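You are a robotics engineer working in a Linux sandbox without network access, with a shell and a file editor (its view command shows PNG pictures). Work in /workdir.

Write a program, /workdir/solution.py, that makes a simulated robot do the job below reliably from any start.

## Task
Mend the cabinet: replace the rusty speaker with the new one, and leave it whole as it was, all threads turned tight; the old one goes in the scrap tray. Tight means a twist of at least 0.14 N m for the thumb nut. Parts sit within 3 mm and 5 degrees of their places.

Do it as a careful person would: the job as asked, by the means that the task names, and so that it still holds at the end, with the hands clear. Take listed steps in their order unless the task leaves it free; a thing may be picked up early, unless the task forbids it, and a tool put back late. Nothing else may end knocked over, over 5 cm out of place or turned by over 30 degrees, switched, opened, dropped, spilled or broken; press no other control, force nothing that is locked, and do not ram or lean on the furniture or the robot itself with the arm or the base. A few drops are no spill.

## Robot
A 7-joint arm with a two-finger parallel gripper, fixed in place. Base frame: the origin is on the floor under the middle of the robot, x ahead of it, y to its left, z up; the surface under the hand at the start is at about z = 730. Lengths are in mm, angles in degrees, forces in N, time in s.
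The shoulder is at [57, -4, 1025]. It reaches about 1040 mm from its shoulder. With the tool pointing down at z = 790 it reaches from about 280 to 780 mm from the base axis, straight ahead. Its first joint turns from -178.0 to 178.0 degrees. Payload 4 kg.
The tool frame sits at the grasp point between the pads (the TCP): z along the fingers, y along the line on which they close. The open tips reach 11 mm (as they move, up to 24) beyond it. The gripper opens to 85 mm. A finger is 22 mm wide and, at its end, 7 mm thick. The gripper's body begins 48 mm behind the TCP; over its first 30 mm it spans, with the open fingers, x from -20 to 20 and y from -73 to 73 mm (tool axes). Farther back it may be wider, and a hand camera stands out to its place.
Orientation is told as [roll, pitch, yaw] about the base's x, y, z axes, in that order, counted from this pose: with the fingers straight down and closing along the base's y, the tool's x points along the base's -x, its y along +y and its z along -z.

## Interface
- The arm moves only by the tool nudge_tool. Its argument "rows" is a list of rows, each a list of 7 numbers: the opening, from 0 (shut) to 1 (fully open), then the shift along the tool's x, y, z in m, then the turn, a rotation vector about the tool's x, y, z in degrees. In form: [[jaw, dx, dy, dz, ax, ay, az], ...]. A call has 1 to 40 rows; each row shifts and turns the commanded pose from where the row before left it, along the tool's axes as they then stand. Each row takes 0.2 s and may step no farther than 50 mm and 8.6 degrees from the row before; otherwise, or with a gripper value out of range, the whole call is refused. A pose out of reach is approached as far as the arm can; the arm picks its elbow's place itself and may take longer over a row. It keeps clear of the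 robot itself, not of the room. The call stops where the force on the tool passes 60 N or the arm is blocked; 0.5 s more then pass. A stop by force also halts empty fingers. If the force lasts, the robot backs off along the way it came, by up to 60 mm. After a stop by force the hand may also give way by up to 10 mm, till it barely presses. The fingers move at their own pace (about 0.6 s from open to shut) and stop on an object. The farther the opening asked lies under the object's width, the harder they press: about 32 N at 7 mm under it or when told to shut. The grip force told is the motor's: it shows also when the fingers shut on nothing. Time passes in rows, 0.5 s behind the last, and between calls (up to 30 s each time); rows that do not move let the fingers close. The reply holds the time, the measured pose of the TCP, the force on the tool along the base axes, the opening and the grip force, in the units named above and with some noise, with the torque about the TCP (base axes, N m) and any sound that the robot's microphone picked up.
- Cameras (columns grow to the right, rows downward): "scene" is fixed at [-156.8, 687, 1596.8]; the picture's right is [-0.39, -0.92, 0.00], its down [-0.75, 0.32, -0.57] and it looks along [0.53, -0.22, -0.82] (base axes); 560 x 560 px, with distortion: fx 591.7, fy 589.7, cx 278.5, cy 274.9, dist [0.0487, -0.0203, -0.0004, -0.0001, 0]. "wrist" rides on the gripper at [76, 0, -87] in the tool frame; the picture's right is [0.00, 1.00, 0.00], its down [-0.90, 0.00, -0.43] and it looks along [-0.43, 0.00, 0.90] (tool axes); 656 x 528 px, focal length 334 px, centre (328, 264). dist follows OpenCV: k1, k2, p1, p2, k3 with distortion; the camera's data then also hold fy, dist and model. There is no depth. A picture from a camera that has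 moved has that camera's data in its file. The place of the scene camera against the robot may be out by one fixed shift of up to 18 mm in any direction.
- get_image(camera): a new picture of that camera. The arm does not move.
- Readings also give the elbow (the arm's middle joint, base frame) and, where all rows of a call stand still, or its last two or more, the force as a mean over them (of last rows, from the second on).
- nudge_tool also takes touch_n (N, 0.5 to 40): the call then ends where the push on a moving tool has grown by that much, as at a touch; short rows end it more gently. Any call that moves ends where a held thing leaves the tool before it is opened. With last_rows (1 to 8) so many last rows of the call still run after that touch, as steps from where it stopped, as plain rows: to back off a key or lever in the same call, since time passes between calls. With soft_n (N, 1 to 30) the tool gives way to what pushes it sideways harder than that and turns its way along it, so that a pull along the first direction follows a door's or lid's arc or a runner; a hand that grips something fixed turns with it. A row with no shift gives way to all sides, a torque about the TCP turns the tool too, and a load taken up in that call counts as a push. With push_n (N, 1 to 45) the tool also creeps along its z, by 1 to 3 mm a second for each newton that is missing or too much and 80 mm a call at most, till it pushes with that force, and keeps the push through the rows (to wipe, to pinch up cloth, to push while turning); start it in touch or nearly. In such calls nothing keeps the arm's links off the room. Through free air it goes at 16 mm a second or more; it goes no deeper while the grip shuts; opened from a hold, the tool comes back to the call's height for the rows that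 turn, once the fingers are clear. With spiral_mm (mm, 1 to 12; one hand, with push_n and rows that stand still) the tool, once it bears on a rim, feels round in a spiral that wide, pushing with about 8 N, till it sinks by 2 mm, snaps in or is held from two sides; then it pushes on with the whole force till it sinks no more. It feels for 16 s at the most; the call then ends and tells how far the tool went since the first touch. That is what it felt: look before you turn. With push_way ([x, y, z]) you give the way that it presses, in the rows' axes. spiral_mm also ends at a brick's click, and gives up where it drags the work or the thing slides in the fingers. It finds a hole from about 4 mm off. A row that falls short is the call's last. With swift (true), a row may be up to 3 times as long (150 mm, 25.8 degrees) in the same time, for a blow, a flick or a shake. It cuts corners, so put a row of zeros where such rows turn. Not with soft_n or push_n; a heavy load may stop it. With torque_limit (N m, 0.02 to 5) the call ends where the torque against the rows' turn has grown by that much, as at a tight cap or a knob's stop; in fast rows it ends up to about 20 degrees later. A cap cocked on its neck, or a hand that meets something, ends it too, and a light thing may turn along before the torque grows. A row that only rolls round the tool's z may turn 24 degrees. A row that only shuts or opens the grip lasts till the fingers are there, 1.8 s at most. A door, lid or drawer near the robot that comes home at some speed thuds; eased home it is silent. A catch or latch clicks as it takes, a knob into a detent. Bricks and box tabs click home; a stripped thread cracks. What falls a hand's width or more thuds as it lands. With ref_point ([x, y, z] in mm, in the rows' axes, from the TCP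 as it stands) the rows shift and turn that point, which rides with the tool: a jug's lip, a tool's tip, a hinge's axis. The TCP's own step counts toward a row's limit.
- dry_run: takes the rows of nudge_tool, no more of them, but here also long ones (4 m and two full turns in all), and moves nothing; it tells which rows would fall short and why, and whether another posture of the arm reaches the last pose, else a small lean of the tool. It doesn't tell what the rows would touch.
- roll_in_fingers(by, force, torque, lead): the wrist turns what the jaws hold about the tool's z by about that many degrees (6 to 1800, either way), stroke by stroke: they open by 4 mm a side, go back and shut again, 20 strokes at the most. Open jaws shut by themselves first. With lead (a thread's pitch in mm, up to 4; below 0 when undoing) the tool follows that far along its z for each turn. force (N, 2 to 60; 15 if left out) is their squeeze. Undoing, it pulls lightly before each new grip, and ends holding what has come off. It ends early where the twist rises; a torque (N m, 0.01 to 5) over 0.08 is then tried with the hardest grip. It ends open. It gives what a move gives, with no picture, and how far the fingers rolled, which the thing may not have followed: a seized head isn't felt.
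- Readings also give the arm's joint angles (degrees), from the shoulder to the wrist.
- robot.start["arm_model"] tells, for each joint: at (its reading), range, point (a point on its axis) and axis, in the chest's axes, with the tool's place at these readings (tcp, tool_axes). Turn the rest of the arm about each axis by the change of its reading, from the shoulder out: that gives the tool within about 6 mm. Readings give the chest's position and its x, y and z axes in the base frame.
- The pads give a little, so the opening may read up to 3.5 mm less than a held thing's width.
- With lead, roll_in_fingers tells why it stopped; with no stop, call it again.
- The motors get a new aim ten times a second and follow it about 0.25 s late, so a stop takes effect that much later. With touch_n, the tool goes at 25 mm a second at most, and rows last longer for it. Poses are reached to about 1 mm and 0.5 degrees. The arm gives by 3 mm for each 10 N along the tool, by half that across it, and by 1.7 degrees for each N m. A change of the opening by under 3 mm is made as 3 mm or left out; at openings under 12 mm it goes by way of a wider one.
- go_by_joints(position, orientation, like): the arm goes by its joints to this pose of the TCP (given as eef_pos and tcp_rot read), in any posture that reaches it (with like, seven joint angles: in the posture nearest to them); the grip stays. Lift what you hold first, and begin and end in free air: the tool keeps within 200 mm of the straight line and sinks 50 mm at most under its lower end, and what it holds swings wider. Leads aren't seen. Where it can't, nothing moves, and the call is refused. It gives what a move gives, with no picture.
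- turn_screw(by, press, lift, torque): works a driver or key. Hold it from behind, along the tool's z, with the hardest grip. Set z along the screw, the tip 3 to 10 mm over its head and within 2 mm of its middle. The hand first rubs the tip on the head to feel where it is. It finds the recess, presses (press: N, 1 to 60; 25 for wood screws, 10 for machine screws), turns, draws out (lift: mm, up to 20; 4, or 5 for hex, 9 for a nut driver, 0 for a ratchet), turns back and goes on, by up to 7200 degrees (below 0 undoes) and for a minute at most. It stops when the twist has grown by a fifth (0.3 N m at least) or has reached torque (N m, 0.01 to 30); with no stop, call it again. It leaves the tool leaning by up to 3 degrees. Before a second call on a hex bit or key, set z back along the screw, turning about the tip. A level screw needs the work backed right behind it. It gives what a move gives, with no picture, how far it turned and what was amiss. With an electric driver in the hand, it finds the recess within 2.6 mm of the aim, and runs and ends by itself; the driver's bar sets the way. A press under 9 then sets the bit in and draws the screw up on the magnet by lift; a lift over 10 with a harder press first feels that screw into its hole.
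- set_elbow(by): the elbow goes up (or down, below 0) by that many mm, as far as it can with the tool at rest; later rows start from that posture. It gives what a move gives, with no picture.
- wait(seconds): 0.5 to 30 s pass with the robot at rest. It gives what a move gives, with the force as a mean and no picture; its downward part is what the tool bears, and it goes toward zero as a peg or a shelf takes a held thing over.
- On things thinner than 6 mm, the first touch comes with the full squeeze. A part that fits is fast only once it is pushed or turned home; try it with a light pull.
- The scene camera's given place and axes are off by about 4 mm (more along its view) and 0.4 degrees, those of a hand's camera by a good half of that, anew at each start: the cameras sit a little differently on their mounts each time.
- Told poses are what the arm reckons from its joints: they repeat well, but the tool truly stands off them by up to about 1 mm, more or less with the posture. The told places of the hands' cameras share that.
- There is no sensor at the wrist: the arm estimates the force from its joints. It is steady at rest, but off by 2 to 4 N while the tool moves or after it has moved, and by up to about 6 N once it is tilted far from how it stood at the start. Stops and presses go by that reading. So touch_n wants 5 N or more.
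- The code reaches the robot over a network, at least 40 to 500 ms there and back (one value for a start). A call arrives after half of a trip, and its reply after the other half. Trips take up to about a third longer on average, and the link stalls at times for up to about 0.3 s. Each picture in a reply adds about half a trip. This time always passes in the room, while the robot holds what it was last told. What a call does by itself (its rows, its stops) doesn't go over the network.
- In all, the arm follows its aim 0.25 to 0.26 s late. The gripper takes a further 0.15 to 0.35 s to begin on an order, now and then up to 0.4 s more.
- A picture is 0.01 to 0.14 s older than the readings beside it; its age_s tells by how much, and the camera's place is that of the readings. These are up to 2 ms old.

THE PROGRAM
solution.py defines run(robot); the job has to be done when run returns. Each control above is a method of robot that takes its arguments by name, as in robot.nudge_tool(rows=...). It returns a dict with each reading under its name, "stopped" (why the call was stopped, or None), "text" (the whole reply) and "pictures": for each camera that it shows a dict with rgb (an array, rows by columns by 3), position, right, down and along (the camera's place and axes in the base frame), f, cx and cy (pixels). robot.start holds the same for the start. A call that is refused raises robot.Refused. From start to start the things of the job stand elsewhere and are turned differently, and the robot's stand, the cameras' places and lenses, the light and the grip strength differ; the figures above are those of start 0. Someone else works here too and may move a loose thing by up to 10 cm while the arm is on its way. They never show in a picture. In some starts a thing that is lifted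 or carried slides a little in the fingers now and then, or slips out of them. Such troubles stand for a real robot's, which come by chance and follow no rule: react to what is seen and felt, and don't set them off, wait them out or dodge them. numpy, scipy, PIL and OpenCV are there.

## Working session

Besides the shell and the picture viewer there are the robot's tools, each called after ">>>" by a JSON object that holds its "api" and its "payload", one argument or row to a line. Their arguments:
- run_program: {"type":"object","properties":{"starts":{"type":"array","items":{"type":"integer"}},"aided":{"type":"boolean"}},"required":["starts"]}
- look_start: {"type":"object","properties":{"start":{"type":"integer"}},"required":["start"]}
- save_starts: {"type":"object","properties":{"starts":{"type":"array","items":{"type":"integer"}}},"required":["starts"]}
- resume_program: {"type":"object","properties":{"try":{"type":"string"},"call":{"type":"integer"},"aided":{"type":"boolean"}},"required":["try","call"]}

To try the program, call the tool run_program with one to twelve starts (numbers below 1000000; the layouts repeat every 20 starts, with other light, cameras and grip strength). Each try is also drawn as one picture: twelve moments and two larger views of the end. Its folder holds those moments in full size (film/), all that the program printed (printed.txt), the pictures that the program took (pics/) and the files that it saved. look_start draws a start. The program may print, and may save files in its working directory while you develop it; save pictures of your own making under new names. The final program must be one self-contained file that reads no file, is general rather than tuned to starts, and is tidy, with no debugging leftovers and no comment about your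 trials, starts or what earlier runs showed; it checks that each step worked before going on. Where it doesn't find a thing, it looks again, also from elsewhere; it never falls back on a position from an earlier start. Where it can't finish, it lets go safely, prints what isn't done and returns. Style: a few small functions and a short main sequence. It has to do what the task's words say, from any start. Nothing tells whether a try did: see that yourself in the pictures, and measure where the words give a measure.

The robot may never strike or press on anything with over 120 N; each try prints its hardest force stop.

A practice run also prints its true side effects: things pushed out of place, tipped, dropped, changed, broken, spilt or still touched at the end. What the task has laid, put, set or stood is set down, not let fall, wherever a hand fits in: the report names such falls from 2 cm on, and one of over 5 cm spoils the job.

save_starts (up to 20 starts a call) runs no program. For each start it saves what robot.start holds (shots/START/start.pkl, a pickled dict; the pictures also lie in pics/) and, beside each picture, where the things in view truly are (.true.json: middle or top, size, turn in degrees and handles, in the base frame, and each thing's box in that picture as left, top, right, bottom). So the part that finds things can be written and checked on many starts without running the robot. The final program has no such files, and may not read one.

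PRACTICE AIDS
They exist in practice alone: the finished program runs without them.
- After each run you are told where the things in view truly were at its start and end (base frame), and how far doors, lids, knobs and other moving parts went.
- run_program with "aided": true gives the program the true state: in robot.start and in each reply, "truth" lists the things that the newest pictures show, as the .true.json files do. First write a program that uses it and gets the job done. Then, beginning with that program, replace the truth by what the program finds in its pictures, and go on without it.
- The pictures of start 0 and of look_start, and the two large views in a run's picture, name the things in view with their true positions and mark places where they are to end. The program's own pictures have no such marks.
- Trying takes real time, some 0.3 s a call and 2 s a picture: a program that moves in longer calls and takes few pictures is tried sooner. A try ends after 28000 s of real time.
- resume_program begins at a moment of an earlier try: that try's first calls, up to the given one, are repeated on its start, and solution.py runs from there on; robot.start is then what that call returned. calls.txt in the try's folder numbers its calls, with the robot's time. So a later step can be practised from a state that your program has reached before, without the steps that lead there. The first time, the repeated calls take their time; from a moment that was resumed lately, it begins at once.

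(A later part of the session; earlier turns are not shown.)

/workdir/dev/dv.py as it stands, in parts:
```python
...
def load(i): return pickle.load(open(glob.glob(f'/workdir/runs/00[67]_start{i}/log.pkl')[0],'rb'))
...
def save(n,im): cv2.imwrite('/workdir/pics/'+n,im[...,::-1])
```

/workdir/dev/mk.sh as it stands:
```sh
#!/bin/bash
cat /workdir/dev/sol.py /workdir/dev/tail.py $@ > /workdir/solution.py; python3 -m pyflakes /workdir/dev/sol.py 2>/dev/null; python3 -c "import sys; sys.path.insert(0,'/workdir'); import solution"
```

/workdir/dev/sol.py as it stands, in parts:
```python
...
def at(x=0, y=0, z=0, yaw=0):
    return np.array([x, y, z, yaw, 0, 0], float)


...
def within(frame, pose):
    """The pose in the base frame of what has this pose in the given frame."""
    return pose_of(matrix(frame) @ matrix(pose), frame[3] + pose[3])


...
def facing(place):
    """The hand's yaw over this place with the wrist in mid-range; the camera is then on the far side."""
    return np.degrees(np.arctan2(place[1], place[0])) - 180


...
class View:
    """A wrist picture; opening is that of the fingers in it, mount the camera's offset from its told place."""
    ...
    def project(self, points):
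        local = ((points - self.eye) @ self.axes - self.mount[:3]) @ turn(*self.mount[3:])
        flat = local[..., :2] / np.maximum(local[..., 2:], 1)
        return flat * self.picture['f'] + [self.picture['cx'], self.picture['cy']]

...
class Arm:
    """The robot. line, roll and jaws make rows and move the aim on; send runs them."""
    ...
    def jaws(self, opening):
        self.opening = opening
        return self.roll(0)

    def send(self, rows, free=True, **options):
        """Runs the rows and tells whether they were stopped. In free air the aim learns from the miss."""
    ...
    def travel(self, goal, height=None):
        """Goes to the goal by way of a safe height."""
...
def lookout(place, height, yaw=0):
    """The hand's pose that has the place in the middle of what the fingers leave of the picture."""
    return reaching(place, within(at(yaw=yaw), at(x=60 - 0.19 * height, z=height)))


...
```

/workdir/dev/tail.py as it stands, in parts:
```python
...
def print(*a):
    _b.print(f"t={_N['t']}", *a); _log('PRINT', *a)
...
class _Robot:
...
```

View /workdir/pics/m.png

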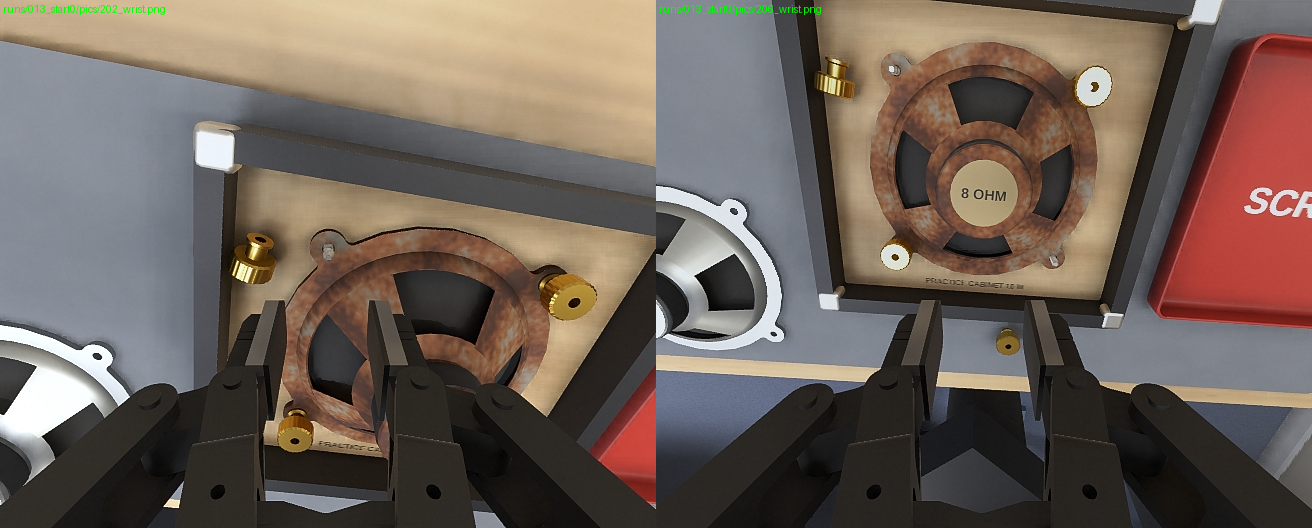

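```bash
cd /workdir; awk '/STEP scrap/,/STEP refit_nut after call 300/' runs/013_start17/dbg.txt | sed -E "s/ j=\[[^]]*\]//; s/ \[[0-9]+\] / /; s/\('thumb[^)]*\), //g; s/\('(scrap|print|leafl|Leafl)[^)]*\),? ?//g; s/stopped in row ([0-9]+): the force.*/TOUCH \1/" | grep -vE "locate/travel|scout/travel" | cut -c1-230 | head -100
```

```text
STEP scrap after call 197
#201 PIC16 scrap/scout/look [('new s', [235.0, 743.0, 768.0], -121.0, 0), ('rusty', [448.0, 516.0, 784.0], -46.0, 0), ('speak', [448.0, 516.0, 759.0], -46.0, 0), ('grey ', [420.0, 491.0, 734.0], -45.0, 0), ]
   find scrap tray [624.65 335.71 739.4  -45.1    0.     0.  ] share 0.79
#204 PIC17 scrap/locate/look [('new s', [235.0, 743.0, 768.0], -121.0, 0), ('rusty', [448.0, 516.0, 784.0], -46.0, 0), ('speak', [448.0, 516.0, 759.0], -46.0, 0), ('grey ', [420.0, 491.0, 734.0], -45.0, 0), ]
   find scrap tray [626.47 334.27 739.4  -45.02   0.     0.  ] share 0.99
#206 PIC18 scrap/locate/look [('new s', [235.0, 743.0, 768.0], -121.0, 0), ('rusty', [448.0, 516.0, 784.0], -46.0, 0), ('speak', [448.0, 516.0, 759.0], -46.0, 0), ('grey ', [420.0, 491.0, 734.0], -45.0, 0), ]
   find scrap tray [626.62 334.15 739.4  -45.07   0.     0.  ] share 0.99
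#209 PIC19 scrap/locate/look [('new s', [235.0, 743.0, 768.0], -121.0, 0), ('rusty', [448.0, 516.0, 784.0], -46.0, 0), ('speak', [448.0, 516.0, 759.0], -46.0, 0), ('grey ', [420.0, 491.0, 734.0], -45.0, 0), ]
   find rusty speaker [448.27 516.92 755.12 -46.16   0.    -0.08] share 0.77
#212 PIC20 scrap/locate/look [('new s', [235.0, 743.0, 768.0], -121.0, 0), ('rusty', [448.0, 516.0, 784.0], -46.0, 0), ('speak', [448.0, 516.0, 759.0], -46.0, 0), ('grey ', [420.0, 491.0, 734.0], -45.0, 0), ]
   find rusty speaker [448.41 516.58 755.34 -46.15  -0.03  -0.09] share 0.77
#213 t=584.0 scrap/take_speaker/take n=1 p=[427.9, 493.0, 904.8] r=[-0.3, -0.1, -131.0] F=[-0.5, 0.2, 0.5] Mz=0.03 w=72.0 g=0.1
#214 t=585.1 scrap/take_speaker/take/travel n=2 p=[448.1, 518.0, 849.4] r=[0.3, 0.3, -136.0] F=[-0.3, -0.8, -0.1] Mz=-0.06 w=72.0 g=0.0
#215 t=586.0 scrap/take_speaker/take/travel n=1 p=[448.4, 515.9, 846.1] r=[0.3, 0.3, -136.0] F=[-0.2, -0.6, -0.1] Mz=-0.01 w=71.5 g=0.0
#216 t=588.3 scrap/take_speaker/take/lower n=8 p=[447.9, 516.6, 816.1] r=[0.2, -0.1, -136.0] F=[-0.1, -0.7, 0.3] Mz=0.12 w=71.5 g=0.1
#217 t=589.2 scrap/take_speaker/take/lower n=1 p=[447.9, 516.6, 816.6] r=[0.2, -0.1, -136.0] F=[-0.1, -0.8, 0.4] Mz=0.09 w=71.5 g=0.0
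#218 t=590.1 scrap/take_speaker/take/settle n=1 p=[447.9, 516.6, 816.5] r=[0.2, -0.1, -136.0] F=[-0.1, -0.8, 0.4] Mz=0.11 w=71.5 g=0.0
#219 t=591.0 scrap/take_speaker/take/settle n=1 p=[447.8, 516.6, 816.5] r=[0.2, -0.1, -136.0] F=[-0.1, -0.8, 0.4] Mz=0.11 w=71.5 g=0.0
#220 t=591.9 scrap/take_speaker/take/settle n=1 p=[448.7, 516.5, 816.4] r=[-0.2, -0.1, -136.3] F=[0.0, -0.7, 0.4] Mz=-0.02 w=71.5 g=0.1
#221 t=592.7 scrap/take_speaker/take/settle n=1 p=[448.6, 516.8, 816.8] r=[-0.2, 0.0, -136.3] F=[0.2, -0.5, 0.6] Mz=0.03 w=71.5 g=0.1
#222 t=594.5 scrap/take_speaker/take n=1 p=[448.9, 516.4, 818.0] r=[0.0, 0.3, -136.3] F=[1.8, -0.1, 2.5] Mz=-0.05 w=56.0 g=39.2
#223 t=596.6 scrap n=7 p=[448.3, 516.8, 834.6] r=[0.0, 0.3, -136.3] F=[1.1, 0.7, -4.2] Mz=-0.14 w=56.0 g=39.3
#224 t=597.5 scrap/set_down/carry/travel n=1 p=[448.0, 516.1, 852.2] r=[0.0, 0.3, -136.3] F=[0.6, 0.5, -5.9] Mz=-0.06 w=56.0 g=39.3
#225 t=599.8 scrap/set_down/carry/travel n=7 p=[627.3, 333.7, 851.9] r=[0.0, 0.1, -135.3] F=[0.5, -2.0, -3.6] Mz=0.01 w=56.0 g=39.8
#226 t=600.6 scrap/set_down/carry/travel n=1 p=[627.9, 334.3, 837.1] r=[-0.1, 0.3, -135.3] F=[0.7, -1.0, -3.4] Mz=-0.02 w=56.0 g=39.6
#227 t=602.8 scrap/set_down/lower n=7 p=[627.6, 334.4, 811.3] r=[-0.1, 0.1, -135.3] F=[0.3, -0.3, -3.7] Mz=0.0 w=56.0 g=39.9
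#228 t=605.8 scrap/set_down/lower n=12 p=[627.4, 334.2, 806.1] r=[-0.1, 0.1, -135.3] F=[-0.8, -0.7, -3.0] Mz=0.01 w=56.0 g=39.6 TOUCH 12
#229 t=607.0 scrap/set_down/release n=1 p=[627.7, 334.5, 806.4] r=[0.0, 0.2, -135.3] F=[-0.8, -0.9, 0.4] Mz=0.04 w=67.2 g=0.1
#230 t=608.3 scrap/set_down/release n=3 p=[626.9, 334.1, 848.6] r=[-0.1, 0.1, -135.3] F=[-1.3, 0.9, -1.0] Mz=0.0 w=67.2 g=0.1
#233 PIC21 scrap/locate/look [('new s', [235.0, 743.0, 768.0], -121.0, 0), ('rusty', [627.0, 335.0, 772.0], -45.0, 0), ('speak', [448.0, 516.0, 759.0], -46.0, 0), ('grey ', [420.0, 491.0, 734.0], -45.0, 0), ]
   find rusty speaker [ 627.24  334.97  743.51 -135.2    -0.11    0.  ] share 0.84
#236 PIC22 scout/look [('new s', [235.0, 743.0, 768.0], -121.0, 0), ('rusty', [627.0, 335.0, 772.0], -45.0, 0), ('speak', [448.0, 516.0, 759.0], -46.0, 0), ('grey ', [420.0, 491.0, 734.0], -45.0, 0), ]
   find new speaker [235.22 743.08 739.32 -30.64   0.28   0.54] share 0.85
STEP fit_new after call 236
#239 PIC23 fit_new/locate/look [('new s', [235.0, 743.0, 768.0], -121.0, 0), ('rusty', [627.0, 335.0, 772.0], -45.0, 0), ('speak', [448.0, 516.0, 759.0], -46.0, 0), ('grey ', [420.0, 491.0, 734.0], -45.0, 0), ]
   find cabinet [448.28 516.87 755.67 -46.24   0.     0.  ] share 0.94
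#242 PIC24 fit_new/locate/look [('new s', [235.0, 743.0, 768.0], -121.0, 0), ('rusty', [627.0, 335.0, 772.0], -45.0, 0), ('speak', [448.0, 516.0, 759.0], -46.0, 0), ('grey ', [420.0, 491.0, 734.0], -45.0, 0), ]
   find cabinet [448.5  516.66 755.7  -46.24   0.     0.  ] share 0.93
#245 PIC25 fit_new/locate/look [('new s', [235.0, 743.0, 768.0], -121.0, 0), ('rusty', [627.0, 335.0, 772.0], -45.0, 0), ('speak', [448.0, 516.0, 759.0], -46.0, 0), ('grey ', [420.0, 491.0, 734.0], -45.0, 0)]
   find new speaker [235.2  743.42 739.83 -30.74  -0.11   0.07] share 0.99
#246 t=635.8 fit_new/bring_near/take n=1 p=[222.6, 703.0, 887.1] r=[0.0, 3.9, -107.4] F=[-1.6, 0.0, 1.2] Mz=-0.07 w=72.5 g=0.1
#247 t=636.9 fit_new/bring_near/take/travel n=2 p=[234.2, 741.4, 848.9] r=[0.1, 10.1, -107.7] F=[1.3, 0.8, 0.8] Mz=0.01 w=72.5 g=0.0
#248 t=637.9 fit_new/bring_near/take/travel n=1 p=[233.8, 741.6, 831.0] r=[0.1, 10.2, -107.7] F=[1.7, -0.6, -0.8] Mz=0.02 w=72.5 g=0.0
#249 t=640.2 fit_new/bring_near/take/lower n=8 p=[234.3, 742.0, 800.1] r=[0.1, 10.2, -107.7] F=[1.5, 0.0, 0.3] Mz=-0.04 w=72.5 g=0.0
#250 t=641.1 fit_new/bring_near/take/lower n=1 p=[234.9, 742.3, 801.6] r=[-0.3, 9.9, -107.3] F=[1.7, -0.6, 1.6] Mz=0.0 w=72.5 g=0.0
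#251 t=642.0 fit_new/bring_near/take/settle n=1 p=[234.6, 742.2, 801.1] r=[-0.3, 9.9, -107.3] F=[1.7, -0.6, 1.6] Mz=0.03 w=72.5 g=0.1
#252 t=642.9 fit_new/bring_near/take/settle n=1 p=[235.0, 741.6, 800.6] r=[0.0, 10.0, -107.7] F=[1.0, 0.2, 1.6] Mz=0.08 w=72.5 g=0.1
#253 t=643.7 fit_new/bring_near/take/settle n=1 p=[235.1, 741.7, 800.4] r=[0.0, 10.0, -107.7] F=[0.8, 0.3, 1.5] Mz=0.08 w=72.5 g=0.0
#254 t=644.6 fit_new/bring_near/take/settle n=1 p=[235.1, 741.7, 800.4] r=[0.0, 10.0, -107.7] F=[0.8, 0.3, 1.5] Mz=0.06 w=72.5 g=0.0
#255 t=645.5 fit_new/bring_near/take/settle n=1 p=[235.1, 741.7, 800.4] r=[0.0, 10.0, -107.7] F=[0.8, 0.2, 1.5] Mz=0.1 w=72.5 g=0.0
#256 t=646.4 fit_new/bring_near/take/settle n=1 p=[233.2, 742.2, 801.6] r=[0.0, 10.0, -107.7] F=[0.9, 0.5, 1.2] Mz=0.07 w=72.5 g=0.1
#257 t=647.3 fit_new/bring_near/take/settle n=1 p=[235.2, 741.6, 800.8] r=[0.0, 10.0, -107.7] F=[0.3, 0.1, 1.2] Mz=0.08 w=72.5 g=0.1
#258 t=648.2 fit_new/bring_near/take/settle n=1 p=[234.9, 741.6, 800.7] r=[0.0, 10.0, -107.7] F=[0.3, 0.1, 1.2] Mz=0.08 w=72.5 g=0.1
#259 t=650.2 fit_new/bring_near/take n=1 p=[234.7, 741.7, 800.8] r=[0.0, 10.1, -107.2] F=[1.7, -0.9, 1.2] Mz=0.16 w=54.5 g=39.3
#260 t=651.5 fit_new/bring_near/set_down/carry/travel n=2 p=[232.6, 740.1, 840.9] r=[0.0, 9.4, -107.2] F=[-1.7, -2.2, -4.9] Mz=-0.07 w=54.5 g=39.4
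#261 t=653.0 fit_new/bring_near/set_down/carry/travel n=3 p=[239.7, 647.1, 852.7] r=[0.0, 10.3, -107.2] F=[1.5, 0.7, -5.9] Mz=0.01 w=54.5 g=39.5
#262 t=653.9 fit_new/bring_near/set_down/carry/travel n=1 p=[238.6, 647.8, 832.7] r=[0.1, 10.4, -107.2] F=[-0.8, 0.8, -3.5] Mz=-0.04 w=54.5 g=39.5
#263 t=656.0 fit_new/bring_near/set_down/lower n=7 p=[239.1, 647.2, 807.2] r=[0.1, 10.3, -107.2] F=[-0.1, 0.2, -4.2] Mz=-0.03 w=54.5 g=40.0
#264 t=659.1 fit_new/bring_near/set_down/lower n=13 p=[239.1, 647.2, 800.9] r=[0.1, 10.3, -107.2] F=[1.4, 1.1, -1.4] Mz=-0.1 w=54.5 g=40.0 TOUCH 12
#265 t=660.4 fit_new/bring_near/set_down/release n=1 p=[239.1, 647.2, 801.1] r=[0.1, 10.3, -107.2] F=[0.7, 0.7, 1.4] Mz=-0.04 w=66.0 g=0.1
#266 t=661.9 fit_new/bring_near/set_down/release n=4 p=[238.1, 646.4, 849.1] r=[0.1, 10.3, -107.2] F=[-1.3, -0.4, 1.0] Mz=-0.2 w=66.0 g=0.0
#269 PIC26 fit_new/locate/look [('new s', [239.0, 648.0, 768.0], -121.0, 0), ('rusty', [627.0, 335.0, 772.0], -45.0, 0), ('grey ', [420.0, 491.0, 734.0], -45.0, 0), ('speak', [448.0, 516.0, 759.0], -46.0, 0)]
   find new speaker [239.61 648.98 739.56 -30.9   -0.08   0.03] share 1.00
#270 t=667.5 fit_new/take_speaker/take n=1 p=[228.0, 618.4, 889.5] r=[0.3, -0.1, -110.0] F=[-0.3, 2.6, 0.7] Mz=-0.1 w=72.0 g=0.2
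#271 t=668.6 fit_new/take_speaker/take/travel n=2 p=[240.1, 649.3, 849.5] r=[-0.1, -0.3, -121.3] F=[0.1, 0.4, 1.1] Mz=-0.02 w=72.0 g=0.1
#272 t=669.6 fit_new/take_speaker/take/travel n=1 p=[239.8, 648.7, 830.0] r=[0.0, -0.2, -121.2] F=[-0.9, 2.1, -0.5] Mz=0.09 w=72.0 g=0.0
#273 t=671.9 fit_new/take_speaker/take/lower n=8 p=[239.4, 649.0, 800.3] r=[-0.1, -0.2, -120.7] F=[-1.2, 1.0, 1.2] Mz=0.06 w=72.0 g=0.0
#274 t=672.8 fit_new/take_speaker/take/lower n=1 p=[239.3, 649.0, 800.8] r=[-0.1, -0.1, -120.7] F=[-1.2, 1.0, 1.3] Mz=0.07 w=72.0 g=0.1
#275 t=673.7 fit_new/take_speaker/take/settle n=1 p=[239.3, 649.0, 800.7] r=[-0.1, -0.1, -120.6] F=[-1.2, 1.0, 1.3] Mz=0.06 w=72.0 g=0.0
#276 t=674.6 fit_new/take_speaker/take/settle n=1 p=[240.0, 649.4, 800.7] r=[-0.1, -0.2, -121.2] F=[-1.1, 1.0, 1.1] Mz=0.05 w=72.0 g=0.0
#277 t=675.5 fit_new/take_speaker/take/settle n=1 p=[240.0, 649.5, 800.8] r=[-0.1, -0.1, -121.2] F=[-1.2, 1.0, 1.1] Mz=0.04 w=72.0 g=0.1
#278 t=676.4 fit_new/take_speaker/take/settle n=1 p=[240.0, 649.5, 800.8] r=[-0.1, -0.1, -121.2] F=[-1.2, 1.0, 1.0] Mz=0.05 w=72.0 g=0.1
#279 t=677.3 fit_new/take_speaker/take/settle n=1 p=[239.2, 648.8, 800.9] r=[0.2, 0.3, -120.6] F=[-0.9, 0.4, 0.4] Mz=0.08 w=72.0 g=0.1
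#280 t=678.2 fit_new/take_speaker/take/settle n=1 p=[239.0, 649.5, 801.3] r=[-0.1, 0.0, -120.6] F=[0.3, 1.0, 0.9] Mz=0.09 w=72.0 g=0.0
#281 t=679.1 fit_new/take_speaker/take/settle n=1 p=[240.2, 648.9, 800.7] r=[-0.1, -0.1, -120.7] F=[-0.3, 0.5, 0.4] Mz=0.02 w=72.0 g=0.1
#282 t=680.2 fit_new/take_speaker/take/settle n=1 p=[239.7, 648.7, 800.5] r=[0.2, -0.3, -121.1] F=[0.1, 1.0, 0.8] Mz=-0.03 w=72.0 g=0.0
#283 t=681.9 fit_new/take_speaker/take n=1 p=[239.3, 648.9, 800.6] r=[0.2, -0.3, -121.1] F=[-1.1, 1.8, 2.6] Mz=-0.03 w=56.0 g=39.7
#284 t=683.0 fit_new/thread_on/carry/travel n=2 p=[239.4, 648.6, 850.3] r=[0.2, -0.4, -121.0] F=[-1.0, 0.0, -3.2] Mz=-0.2 w=56.0 g=39.8
#285 t=685.9 fit_new/thread_on/carry/travel n=10 p=[461.1, 503.1, 851.2] r=[0.3, -0.4, -46.7] F=[0.0, -0.8, -3.3] Mz=-0.06 w=56.0 g=39.3
#286 t=686.8 fit_new/thread_on/carry/travel n=1 p=[460.9, 503.0, 851.4] r=[0.2, -0.3, -46.7] F=[0.1, -0.8, -3.7] Mz=-0.11 w=56.0 g=39.6
#287 PIC27 fit_new/thread_on/look [('new s', [461.0, 503.0, 819.0], -46.0, 0), ('rusty', [627.0, 335.0, 772.0], -45.0, 0), ('speak', [448.0, 516.0, 759.0], -46.0, 0), ('grey ', [420.0, 491.0, 734.0], -45.0, 0), ]
   fit thread_on 240 [461.17 503.34 791.37 -46.54  -0.7   -1.1 ] d [ 0.26  0.03  1.01 -0.04 -0.65 -1.03] share 0.77 
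   fit check_cabinet 456 [448.66 516.1  755.7  -46.32   0.     0.  ] d [ 0.16 -0.56  0.   -0.08  0.    0.  ] share 0.51 
   fit thread_on 96 [448.52 515.91 755.7  -46.34   0.     0.  ] d [-0.14 -0.19  0.   -0.02  0.    0.  ] share 0.38 
#288 t=688.4 fit_new/thread_on n=1 p=[449.4, 514.7, 850.9] r=[-0.1, 0.7, -46.3] F=[-0.4, -0.7, -3.6] Mz=0.02 w=56.0 g=39.1
#289 t=689.3 fit_new/thread_on/settle n=1 p=[449.0, 515.3, 834.0] r=[0.0, 0.8, -46.2] F=[-0.5, -0.7, -2.6] Mz=-0.02 w=56.0 g=39.2
#290 t=690.2 fit_new/thread_on/settle n=1 p=[448.7, 515.1, 833.6] r=[-0.1, 0.8, -46.2] F=[-0.6, -0.8, -3.4] Mz=-0.06 w=56.0 g=39.3
#291 t=691.0 fit_new/thread_on/settle n=1 p=[449.2, 514.3, 834.1] r=[0.0, 1.3, -46.7] F=[-0.4, -0.9, -3.4] Mz=-0.1 w=56.0 g=39.0
#292 t=691.9 fit_new/thread_on/settle n=1 p=[449.2, 514.2, 833.9] r=[0.0, 1.3, -46.7] F=[-0.4, -0.9, -3.4] Mz=-0.08 w=56.0 g=39.7
#293 t=692.8 fit_new/thread_on/settle n=1 p=[449.6, 514.9, 832.8] r=[-0.2, 0.8, -46.7] F=[-0.3, -1.0, -3.5] Mz=-0.08 w=56.0 g=39.9
#294 t=694.3 fit_new/thread_on/lower n=4 p=[449.5, 515.1, 820.3] r=[-0.1, 0.8, -46.7] F=[-1.0, -0.6, -4.1] Mz=-0.01 w=56.0 g=39.8
#295 t=697.5 fit_new/thread_on/lower n=10 p=[449.1, 515.3, 816.2] r=[0.1, 0.9, -46.5] F=[-1.4, -0.5, 0.8] Mz=-0.06 w=56.0 g=39.7 TOUCH 10
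#296 t=699.6 fit_new/release n=1 p=[449.1, 515.4, 816.4] r=[0.1, 0.9, -46.5] F=[0.0, 0.4, 0.7] Mz=-0.05 w=67.2 g=0.1
#297 t=700.9 fit_new/release n=3 p=[448.9, 515.1, 850.0] r=[0.1, 0.9, -46.5] F=[-1.9, 0.4, 0.8] Mz=-0.02 w=67.2 g=0.2
#300 PIC28 fit_new/locate/look [('new s', [449.0, 516.0, 784.0], -46.0, 0), ('rusty', [627.0, 335.0, 772.0], -45.0, 0), ('speak', [448.0, 516.0, 759.0], -46.0, 0), ('grey ', [420.0, 491.0, 734.0], -45.0, 0), ]
   find new speaker [449.11 516.39 755.97 -46.24  -0.07   0.07] share 0.94
STEP refit_nut after call 300
```

```bash
cd /workdir; for s in 12 17; do grep -E "^#[0-9]+ .* tighten n=0" runs/013_start$s/dbg.txt | sed -E "s/ j=\[[^]]*\]//; s/ \[[0-9]+\] / /" | cut -c1-420; done; grep -n -B6 -A3 "slipped" runs/012_start9/dbg.txt | sed -E 's/ j=\[[^]]*\]//' | cut -c1-200; grep STEP runs/012_start9/dbg.txt
```

```text
#561 t=1418.0 tighten n=0 p=[519.6, 292.2, 791.3] r=[-0.1, -0.2, 96.0] F=[0.1, -2.1, -1.1] Mz=-0.01 w=32.8 g=0.0 fingers rolled: 164.0 strokes: 4 stopped: the twist at the wrist rose to the torque asked for
#579 t=1461.1 tighten n=0 p=[520.1, 461.7, 791.8] r=[0.0, 0.2, 102.4] F=[0.4, -2.4, -1.8] Mz=0.05 w=33.2 g=0.0 fingers rolled: 143.0 strokes: 3 stopped: the twist at the wrist rose to the torque asked for
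#597 t=1505.6 tighten n=0 p=[435.0, 377.1, 790.4] r=[-0.3, 0.0, 96.0] F=[1.0, -2.0, -0.8] Mz=0.07 w=33.2 g=0.1 fingers rolled: 164.0 strokes: 3 stopped: the twist at the wrist rose to the torque asked for
#611 t=1542.8 tighten n=0 p=[604.6, 377.5, 790.3] r=[-0.2, -0.1, 96.9] F=[-0.7, -0.7, -2.0] Mz=0.13 w=32.5 g=0.1 fingers rolled: 136.0 strokes: 3 stopped: the twist at the wrist rose to the torque asked for
#480 t=1204.7 tighten n=0 p=[445.9, 432.7, 792.3] r=[0.0, 0.0, 107.5] F=[1.0, 0.9, 0.6] Mz=0.03 w=32.5 g=0.1 fingers rolled: 151.0 strokes: 3 stopped: the twist at the wrist rose to the torque asked for
#500 t=1244.5 tighten n=0 p=[449.3, 602.2, 793.1] r=[-0.1, 0.1, 90.2] F=[1.3, 0.5, 0.3] Mz=-0.02 w=33.2 g=0.1 fingers rolled: 130.0 strokes: 3 stopped: the twist at the wrist rose to the torque asked for
#520 t=1292.2 tighten n=0 p=[363.1, 518.9, 791.6] r=[-0.1, -0.3, -138.2] F=[0.3, 0.3, 0.1] Mz=0.09 w=33.2 g=0.0 fingers rolled: 181.0 strokes: 4 stopped: the twist at the wrist rose to the torque asked for
#535 t=1323.7 tighten n=0 p=[532.4, 514.4, 791.5] r=[0.0, 0.0, 85.8] F=[0.6, 0.6, -0.2] Mz=-0.07 w=32.8 g=0.1 fingers rolled: 121.0 strokes: 3 stopped: the twist at the wrist rose to the torque asked for
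244-#215 [988] t=544.6 remove_nut/unscrew/stroke n=14 p=[534.6, 377.9, 799.8] r=[0.1, 0.1, 38.2] F=[-0.4, 0.2, 0.2] Mz=0.16 w=22.0 g=38.1
245-#216 [990] t=545.6 remove_nut/unscrew/comes_free n=2 p=[534.8, 378.2, 802.4] r=[0.1, 0.0, 38.0] F=[0.0, -0.4, -0.1] Mz=-0.02 w=22.0 g=38.0
246-#217 [992] t=546.4 remove_nut/unscrew/comes_free n=1 p=[534.9, 378.4, 799.6] r=[0.1, 0.0, 38.1] F=[-1.2, -0.8, -0.1] Mz=0.23 w=22.0 g=37.9
247-#218 [994] t=547.2 remove_nut/unscrew n=1 p=[534.9, 378.4, 799.5] r=[0.1, 0.1, 38.0] F=[-1.1, -0.6, -0.1] Mz=0.22 w=22.0 g=38.1
248-#219 [995] t=548.1 remove_nut/set_down/carry/travel n=1 p=[534.9, 378.0, 826.5] r=[0.1, 0.0, 38.0] F=[0.1, 0.4, 0.2] Mz=-0.11 w=22.0 g=37.7
249-#220 [999] t=551.4 remove_nut/set_down/carry/travel n=22 p=[456.3, 267.7, 825.5] r=[0.1, 0.1, -70.1] F=[0.2, 1.6, -0.3] Mz=0.08 w=1.8 g=2.7 stopped in row 15: the held thing left the tool; the com
250:PRINT Trying again: the thumb nut has slipped out of the fingers.
251-#221 [999] t=552.6 let_go/release n=1 p=[456.4, 267.6, 825.7] r=[0.1, 0.0, -70.0] F=[0.5, 0.7, -0.3] Mz=0.24 w=12.9 g=0.0
252-#222 [1000] t=553.6 let_go/release n=2 p=[456.3, 268.1, 849.9] r=[0.2, 0.1, -70.0] F=[1.4, 0.4, 0.5] Mz=-0.3 w=12.9 g=0.1
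253-#223 [1001] t=554.8 remove_nut/unscrew/over_nut n=1 p=[455.6, 267.4, 849.8] r=[0.2, 0.0, -70.0] F=[1.6, -0.4, 1.6] Mz=-0.15 w=31.8 g=0.0
```

```bash
cd /workdir; awk '/STEP remove_nut after call 156/,/STEP scrap/' runs/013_start17/dbg.txt | sed -E "s/ \[[0-9]+\] / /; s/\('thumb[^)]*\), //g; s/\('(scrap|print|leafl|Leafl|new s)[^)]*\),? ?//g; s/stopped in row ([0-9]+): the force.*/TOUCH \1/; s/remove_nut\///" | cut -c1-210; sed -n 1,12p runs/013_start17/calls.txt | cut -c1-200
```

```text
STEP remove_nut after call 156
#157 t=430.9 unscrew/over_nut n=1 p=[290.2, 402.0, 823.9] r=[0.1, 0.0, -125.8] F=[-0.2, -1.4, 1.3] Mz=0.01 w=32.5 g=0.0 j=[43, 40, -26, 100, 23, 46, -26]
#158 t=431.8 unscrew/over_nut/travel n=1 p=[290.9, 402.2, 850.3] r=[0.1, 0.1, -125.8] F=[-0.2, -1.1, 0.8] Mz=0.01 w=32.5 g=0.1 j=[42, 37, -28, 99, 22, 50, -25]
#159 t=434.1 unscrew/over_nut/travel n=7 p=[526.5, 512.9, 849.1] r=[-0.1, 0.0, -135.5] F=[-0.4, -0.8, -0.1] Mz=-0.05 w=32.5 g=0.1 j=[42, 67, -23, 32, 21, 83, -10]
#160 t=435.1 unscrew/over_nut/travel n=1 p=[526.6, 512.5, 829.6] r=[-0.1, 0.0, -136.0] F=[0.8, -0.5, 0.8] Mz=0.08 w=32.5 g=0.0 j=[42, 68, -22, 34, 21, 81, -11]
#161 PIC14 unscrew/over_nut/look [('rusty', [448.0, 519.0, 784.0], -45.0, 0), ('speak', [448.0, 519.0, 759.0], -45.0, 0), ('grey ', [420.0, 491.0, 734.0], -45.0, 0), ]
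   fit check_cabinet 600 [449.   519.88 755.4  -45.07   0.     0.  ] d [ 0.45  0.21  0.   -0.01  0.    0.  ] share 0.66 
   fit over_nut 48 [533.85 519.78 760.01 -45.07   0.     0.  ] d [0.   0.   0.61 0.   0.   0.  ] share 0.73 
   fit over_nut 48 [533.52 519.78 759.4    0.     0.     0.  ] d [-0.34 -0.01  0.    0.    0.    0.  ] share 0.81 
#162 t=436.5 unscrew/grip_round/settle n=1 p=[533.3, 519.8, 812.3] r=[-0.1, 0.0, -136.0] F=[0.1, -1.4, 2.9] Mz=0.01 w=32.5 g=0.1 j=[43, 71, -22, 30, 21, 81, -10]
#163 t=438.4 unscrew/grip_round/lower n=6 p=[533.6, 519.5, 790.8] r=[0.0, 0.0, -136.0] F=[-0.5, -0.8, 1.5] Mz=-0.02 w=32.5 g=0.0 j=[43, 72, -22, 32, 21, 79, -10]
#164 t=439.3 unscrew/grip_round/lower n=1 p=[533.7, 519.6, 790.9] r=[-0.1, 0.0, -136.0] F=[-0.8, -0.9, 1.5] Mz=0.0 w=32.5 g=0.1 j=[43, 72, -22, 32, 21, 79, -10]
#165 t=443.3 unscrew/stroke n=7 p=[533.7, 519.4, 792.2] r=[-0.1, 0.0, 80.5] F=[-0.1, 0.4, 1.6] Mz=-0.09 w=32.5 g=0.0 j=[57, 72, 42, 33, -40, 82, -135]
#166 t=450.3 unscrew/stroke n=14 p=[534.2, 518.9, 793.0] r=[0.0, 0.2, 8.3] F=[1.0, -3.6, 1.0] Mz=0.04 w=21.5 g=38.9 j=[38, 75, -47, 30, 45, 83, 128]
#167 t=456.3 unscrew/stroke n=14 p=[533.2, 519.9, 793.3] r=[-0.1, -0.1, 80.0] F=[0.1, -0.2, 0.7] Mz=-0.04 w=31.5 g=0.1 j=[59, 73, 50, 34, -47, 84, -134]
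#168 t=462.9 unscrew/stroke n=14 p=[534.4, 519.2, 792.9] r=[-0.3, -0.1, 8.2] F=[2.4, -0.2, 0.0] Mz=-0.03 w=21.5 g=38.8 j=[38, 76, -47, 30, 46, 84, 128]
#169 t=469.0 unscrew/stroke n=13 p=[532.9, 520.0, 793.2] r=[0.0, -0.1, 80.1] F=[1.2, 0.8, 0.7] Mz=0.03 w=32.5 g=0.0 j=[58, 73, 48, 34, -46, 84, -134]
#170 t=475.2 unscrew/stroke n=14 p=[534.5, 519.3, 794.4] r=[-0.2, -0.1, 8.5] F=[2.4, -1.5, -1.5] Mz=-0.12 w=22.0 g=38.8 j=[40, 74, -38, 31, 37, 82, 130]
#171 t=481.3 unscrew/stroke n=13 p=[533.9, 519.8, 794.9] r=[0.0, -0.1, 80.1] F=[-1.4, 0.1, 1.3] Mz=0.05 w=31.5 g=0.2 j=[57, 72, 41, 33, -39, 82, -136]
#172 t=487.7 unscrew/stroke n=14 p=[534.2, 519.3, 795.2] r=[-0.2, -0.3, 8.5] F=[2.3, 0.0, 0.8] Mz=-0.03 w=21.2 g=38.8 j=[40, 74, -37, 31, 36, 81, 130]
#173 t=494.2 unscrew/stroke n=13 p=[533.6, 519.2, 795.2] r=[0.0, 0.0, 80.1] F=[-0.4, -1.7, -0.4] Mz=0.07 w=32.5 g=0.0 j=[57, 72, 41, 33, -39, 82, -136]
#174 t=500.5 unscrew/stroke n=14 p=[534.7, 519.4, 796.4] r=[-0.2, -0.1, 8.4] F=[2.3, -2.0, 2.9] Mz=0.0 w=22.0 g=39.1 j=[40, 73, -35, 30, 34, 82, 131]
#175 t=506.6 unscrew/stroke n=13 p=[533.5, 520.3, 796.0] r=[-0.1, 0.0, 80.0] F=[-0.3, 0.6, 3.2] Mz=-0.04 w=31.5 g=0.1 j=[59, 73, 50, 33, -48, 84, -134]
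#176 t=512.8 unscrew/stroke n=14 p=[534.3, 519.4, 797.4] r=[-0.2, -0.2, 8.5] F=[1.6, -0.7, 0.4] Mz=0.03 w=21.5 g=39.5 j=[39, 75, -45, 30, 44, 83, 128]
#177 t=513.9 unscrew/comes_free n=2 p=[534.3, 519.3, 797.4] r=[-0.2, -0.2, 8.4] F=[3.2, 0.7, -3.9] Mz=0.04 w=21.5 g=38.6 j=[39, 75, -45, 31, 44, 83, 128]
#178 t=514.8 unscrew/comes_free n=1 p=[534.3, 519.4, 797.4] r=[-0.3, -0.2, 8.4] F=[2.5, -0.1, -0.5] Mz=0.03 w=21.5 g=38.2 j=[39, 75, -45, 30, 44, 83, 128]
#179 t=520.9 unscrew/stroke n=13 p=[533.8, 519.5, 797.7] r=[0.0, -0.1, 80.2] F=[0.6, -1.0, 1.0] Mz=-0.02 w=31.5 g=0.0 j=[57, 72, 43, 33, -41, 83, -135]
#180 t=527.1 unscrew/stroke n=14 p=[534.6, 519.3, 797.2] r=[-0.2, -0.2, 8.6] F=[0.9, 0.4, -0.5] Mz=0.12 w=21.5 g=39.4 j=[39, 75, -45, 30, 44, 83, 129]
#181 t=528.2 unscrew/comes_free n=2 p=[534.6, 519.3, 797.2] r=[-0.2, -0.2, 8.6] F=[2.2, 1.0, -4.5] Mz=0.09 w=21.5 g=38.6 j=[39, 75, -45, 30, 44, 83, 129]
#182 t=529.1 unscrew/comes_free n=1 p=[534.6, 519.3, 797.2] r=[-0.1, -0.2, 8.5] F=[1.0, -0.5, -0.6] Mz=0.09 w=21.5 g=38.9 j=[39, 75, -45, 31, 44, 83, 129]
#183 t=535.3 unscrew/stroke n=13 p=[533.5, 520.3, 798.7] r=[-0.2, 0.2, 80.4] F=[0.7, -0.1, 0.8] Mz=-0.03 w=32.5 g=0.0 j=[57, 72, 43, 32, -40, 83, -136]
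#184 t=541.8 unscrew/stroke n=14 p=[534.0, 519.5, 798.6] r=[0.1, 0.1, 8.6] F=[1.7, -0.8, 0.7] Mz=-0.03 w=22.0 g=38.4 j=[39, 75, -44, 30, 43, 83, 129]
#185 t=542.9 unscrew/comes_free n=2 p=[533.1, 520.2, 802.5] r=[0.0, 0.2, 8.6] F=[-0.1, -0.4, 2.6] Mz=0.05 w=22.0 g=39.6 j=[39, 74, -44, 30, 42, 84, 129]
#186 t=543.9 unscrew/comes_free n=1 p=[533.8, 519.9, 801.3] r=[0.0, -0.1, 8.5] F=[0.5, -0.6, 5.6] Mz=0.09 w=22.0 g=38.8 j=[39, 74, -44, 30, 42, 83, 129]
#187 t=544.8 unscrew n=1 p=[534.4, 519.2, 796.9] r=[0.0, -0.1, 8.5] F=[2.3, 0.3, 1.5] Mz=0.04 w=22.0 g=39.2 j=[39, 75, -44, 31, 43, 83, 129]
#188 t=545.7 set_down/carry/travel n=1 p=[532.4, 523.9, 832.2] r=[0.5, -0.4, 8.6] F=[-1.6, 0.6, 5.3] Mz=0.01 w=22.0 g=39.2 j=[40, 73, -44, 28, 42, 86, 130]
#189 t=550.0 set_down/carry/travel n=18 p=[402.4, 350.7, 822.1] r=[0.1, -0.1, -134.8] F=[-0.3, -1.8, -0.9] Mz=-0.03 w=22.0 g=39.3 j=[35, 41, -17, 95, 15, 47, -13]
#190 t=550.9 set_down/carry/travel n=1 p=[401.2, 351.2, 801.3] r=[0.1, -0.3, -134.9] F=[-0.5, -1.3, 1.4] Mz=-0.03 w=22.0 g=38.9 j=[36, 43, -16, 96, 16, 44, -14]
#191 t=552.8 set_down/lower n=6 p=[401.3, 351.5, 777.3] r=[0.1, -0.3, -135.2] F=[0.5, -1.2, 1.7] Mz=0.01 w=22.0 g=38.7 j=[36, 45, -15, 96, 16, 41, -15]
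#192 t=555.4 set_down/lower n=12 p=[402.0, 352.1, 772.5] r=[0.1, -0.3, -135.2] F=[0.3, -1.1, 2.4] Mz=0.01 w=22.0 g=38.9 j=[36, 46, -15, 96, 17, 41, -15] TOUCH 10
#193 t=556.7 set_down/release n=1 p=[402.0, 352.1, 772.5] r=[0.1, -0.3, -135.2] F=[0.3, -1.1, 2.1] Mz=-0.01 w=32.8 g=0.2 j=[36, 46, -15, 96, 17, 41, -15]
#194 t=558.6 set_down/release n=6 p=[401.4, 351.4, 849.2] r=[0.1, -0.3, -135.2] F=[-0.2, -1.0, 0.2] Mz=0.04 w=32.8 g=0.3 j=[35, 38, -17, 93, 14, 51, -13]
#195 t=559.7 locate/travel n=2 p=[368.7, 322.8, 849.8] r=[-0.2, 0.4, -138.7] F=[0.0, -0.1, 0.6] Mz=-0.07 w=32.8 g=0.1 j=[34, 33, -17, 103, 13, 45, -16]
#196 t=560.5 locate/travel n=1 p=[367.7, 323.4, 823.8] r=[-0.2, 0.1, -138.6] F=[0.4, -1.3, 1.5] Mz=-0.02 w=32.8 g=0.0 j=[35, 36, -16, 104, 14, 42, -17]
#197 PIC15 locate/look [('rusty', [448.0, 516.0, 784.0], -46.0, 0), ('grey ', [420.0, 491.0, 734.0], -45.0, 0), ('speak', [448.0, 516.0, 759.0], -46.0, 0), ]
   find thumb nut [ 402.26  352.51  739.4  -135.      0.      0.  ] share 1.00
STEP scrap after call 197
1 8.1 s go_by_joints
2 8.9 s nudge_tool
3 9.1 s get_image
4 13.1 s nudge_tool
5 13.9 s nudge_tool
6 14.1 s get_image
7 17.9 s nudge_tool
8 18.8 s nudge_tool
9 19.7 s nudge_tool
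10 20.8 s nudge_tool
11 22.4 s nudge_tool
12 26.5 s nudge_tool
```

```bash
cd /workdir; cat dev/dv.py | head -60; cat dev/t5.py | head -40; ls runs/006_start3/pics | tr '\n' ' '; ls shots 2>/dev/null | head; nproc
```

```text
import numpy as np, cv2, pickle, glob
def load(i): return pickle.load(open(glob.glob(f'/workdir/runs/00[67]_start{i}/log.pkl')[0],'rb'))
def th(e,n): return [t for t in e['truth'] if t['name']==n and 'centre' in t]
def top(pic,c,z,half,ppm,yaw=0):
    g=(np.arange(int(2*half*ppm))+.5)/ppm-half; X,Y=np.meshgrid(g,-g); a=np.radians(yaw)
    P=np.stack([c[0]+X*np.cos(a)-Y*np.sin(a),c[1]+X*np.sin(a)+Y*np.cos(a),np.full_like(X,z)],-1)-pic['position']
    d=P@pic['along']; u=P@pic['right']/d*pic['f']+pic['cx']; v=P@pic['down']/d*pic['f']+pic['cy']
    return cv2.remap(pic['rgb'],u.astype('f4'),v.astype('f4'),cv2.INTER_CUBIC)
def save(n,im): cv2.imwrite('/workdir/pics/'+n,im[...,::-1])
from sol import *
from dv import load, th, save
def draw(v,edges,pose,s=2,im=None,col=(0,255,0)):
    if im is None: im=cv2.resize(v.picture['rgb'],None,fx=s,fy=s,interpolation=cv2.INTER_CUBIC)
    P=placed(edges,pose); A=placed(edges[:,:3]+edges[:,3:6],pose); ok=edges[:,6]*np.cross(A-P,v.eye-P)[:,2]>=0
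    for u in v.project(P)[ok]: cv2.circle(im,(int((u[0]+.5)*s),int((u[1]+.5)*s)),1,col,-1)
    return im
def cal(i):
    L=load(i); t=th(L[2],'rusty speaker')[0]; cab=at(*t['centre'][:2],755,-45)
    V=[View(L[k]['pic'],L[k]['w'],np.zeros(6)) for k in (3,4,5,2)]
    cab,sh=fit(V,np.vstack([WALLS,SEATED_NUTS]),cab,(5,5,0,2,0,0,5,5,5,.6,.6,.6),(12,8,5,3,2,2)); return L,cab,V[0].mount
if __name__=='__main__':
    L,cab,m=cal(4); v=View(L[6]['pic'],85,m); t=th(L[6],'scrap tray')[0]
    save('m.png',draw(v,np.vstack([box(102.5,102.5,24),box(98,98,4)]),at(*t['centre'][:2],739,-45))[:700])
000_scene.json 000_scene.png 000_wrist.json 000_wrist.png 003_wrist.json 003_wrist.png 004_scene.json 004_scene.png 006_wrist.json 006_wrist.png 009_wrist.json 009_wrist.png 013_wrist.json 013_wrist.png 019_wrist.json 019_wrist.png 024_wrist.json 024_wrist.png 027_wrist.json 027_wrist.png 029_wrist.json 029_wrist.png 0
1
10
11
12
13
14
15
16
17
2
```

View /workdir/start0/pics/000_scene.png

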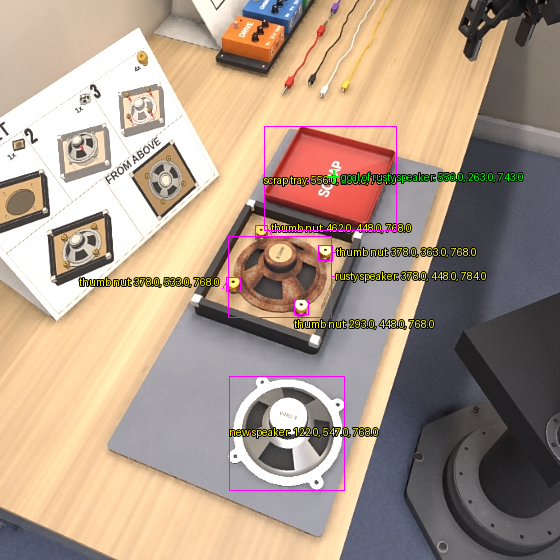

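```bash
cd /workdir; cat > dev/h1.py <<'EOF'


def run(robot):
    import pickle
    robot = _Robot(robot)
    st = pickle.load(open('/workdir/runs/013_start0/state_71_remove_nut.pkl', 'rb')) if False else None
    arm = Arm(robot)
    arm.mount, arm.clear, arm.opening = np.array(MOUNT), CLEAR, 11
    cabinet = np.array(CAB)
    L = []
    def shoot(tag):
        r = robot.get_image(camera='wrist'); L.append(dict(tag=tag, pic=r['pictures']['wrist'], w=arm.width, truth=r.get('truth'), mount=arm.mount))
    def views(p, tag):
        for yaw in (0, 90, -90):
            for x, z in ((0, 85), (76, 85), (-30, 95)):
                arm.travel(within(at(*p[:3], facing(p) + yaw), at(x=x, z=z)))
                shoot(tag)
    arm.send(arm.jaws(85))
    nut = at(347, 553, 755)
    arm.travel(lookout(cabinet, 160)); shoot('cab')
    views(nut, 'lying')
    pickle.dump(L, open('log.pkl', 'wb'))
EOF
python3 - <<'EOF'
import pickle,sys
sys.path.insert(0,'/workdir')
st=pickle.load(open('/workdir/runs/013_start0/state_71_remove_nut.pkl','rb')); print(st)
open('/workdir/dev/st0.py','w').write(f"\nMOUNT={[round(float(x),3) for x in st['mount']]}\nCLEAR={st['clear']:.2f}\nCAB={[round(float(x),2) for x in st['things'][0]]}\n")
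EOF
cat dev/st0.py; dev/mk.sh dev/st0.py dev/h1.py; sed -n 103,108p runs/013_start0/calls.txt
```

```text
{'call': 71, 'step': 'remove_nut', 'things': (array([376.96015937, 448.95017109, 754.8       , -45.02157677,
         0.        ,   0.        ]), (-60, 60)), 'mount': array([ 0.12572697, -0.73288692,  1.64780945, -0.13010056,  0.1663191 ,
        0.01689532]), 'clear': np.float64(848.8), 'opening': 32.6, 'aim': array([ 2.64056797e+02,  2.84885391e+02,  8.23740000e+02, -1.32948720e+02,
       -4.24030697e-02, -1.40668702e-03])}

MOUNT=[0.126, -0.733, 1.648, -0.13, 0.166, 0.017]
CLEAR=848.80
CAB=[376.96, 448.95, 754.8, -45.02, 0.0, 0.0]
103 256.9 s nudge_tool
104 257.7 s nudge_tool
105 258.3 s nudge_tool
106 259.5 s nudge_tool
107 260.4 s nudge_tool
108 262.0 s nudge_tool
```

>>> {"api": "resume_program", "payload": {
  "try": "013_start0",
  "call": 107,
  "aided": true
}}

```text
start 0: the program ran to its end; ended at 297 s after 37 calls; force stops 0; side effects: none; picture: runs/014_start0/film.png
truly, at the start (base frame, mm): new speaker middle [122.0, 547.0, 768.0], turned 49.0 degrees; thumb nut middle [293.0, 448.0, 768.0], turned -45.0 degrees; thumb nut middle [378.0, 533.0, 768.0], turned -45.0 degrees; thumb nut middle [378.0, 363.0, 768.0], turned -45.0 degrees; thumb nut middle [462.0, 448.0, 768.0], turned -45.0 degrees; rusty speaker middle [378.0, 448.0, 784.0], turned -45.0 degrees; scrap tray top [556.0, 263.0, 743.0], turned 135.0 degrees; scrap tray middle [556.0, 263.0, 751.0], turned -45.0 degrees
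truly, at the end (base frame, mm): new speaker middle [122.0, 547.0, 768.0], turned 49.0 degrees; thumb nut middle [292.0, 448.0, 768.0], turned -45.0 degrees; thumb nut middle [347.0, 553.0, 766.0], turned -58.0 degrees; thumb nut middle [295.0, 316.0, 748.0], turned -53.0 degrees; thumb nut middle [462.0, 448.0, 768.0], turned -45.0 degrees; rusty speaker middle [377.0, 448.0, 784.0], turned -45.0 degrees; scrap tray top [555.0, 263.0, 743.0], turned 135.0 degrees; speaker cabinet front middle [377.0, 448.0, 759.0], turned -45.0 degrees; grey job board middle [349.0, 420.0, 734.0], turned -45.0 degrees; leaflet middle [637.0, 688.0, 863.0], turned -60.0 degrees; scrap tray middle [555.0, 263.0, 751.0], turned -45.0 degrees
```

```bash
cd /workdir/dev; cat > t8.py <<'EOF'
from sol import *
import pickle
from dv import save
L=pickle.load(open('/workdir/runs/014_start0/log.pkl','rb'))
print([t for t in L[1]['truth'] if t['name']=='thumb nut'][:2])
T=[]
for e in L[1:]:
    v=View(e['pic'],e['w'],e['mount']); u=v.project(np.array([347,553,766.]))
    im=cv2.getRectSubPix(e['pic']['rgb'],(90,90),tuple(map(float,u))); T.append(cv2.resize(im,None,fx=4,fy=4,interpolation=cv2.INTER_CUBIC))
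save('m.png',np.vstack([np.hstack(T[i:i+3]) for i in (0,3,6)]))
EOF
python3 t8.py
```

```text
[{'name': 'thumb nut', 'centre': [292.0, 448.0, 768.0], 'size': [22.0, 22.0, 19.0], 'yaw': -45.0, 'tilt': 0, 'foot_top_z': [759.0, 778.0]}, {'name': 'thumb nut', 'centre': [347.0, 553.0, 766.0], 'size': [22.0, 22.0, 19.0], 'yaw': -58.0, 'tilt': 90, 'foot_top_z': [752.0, 780.0]}]
```

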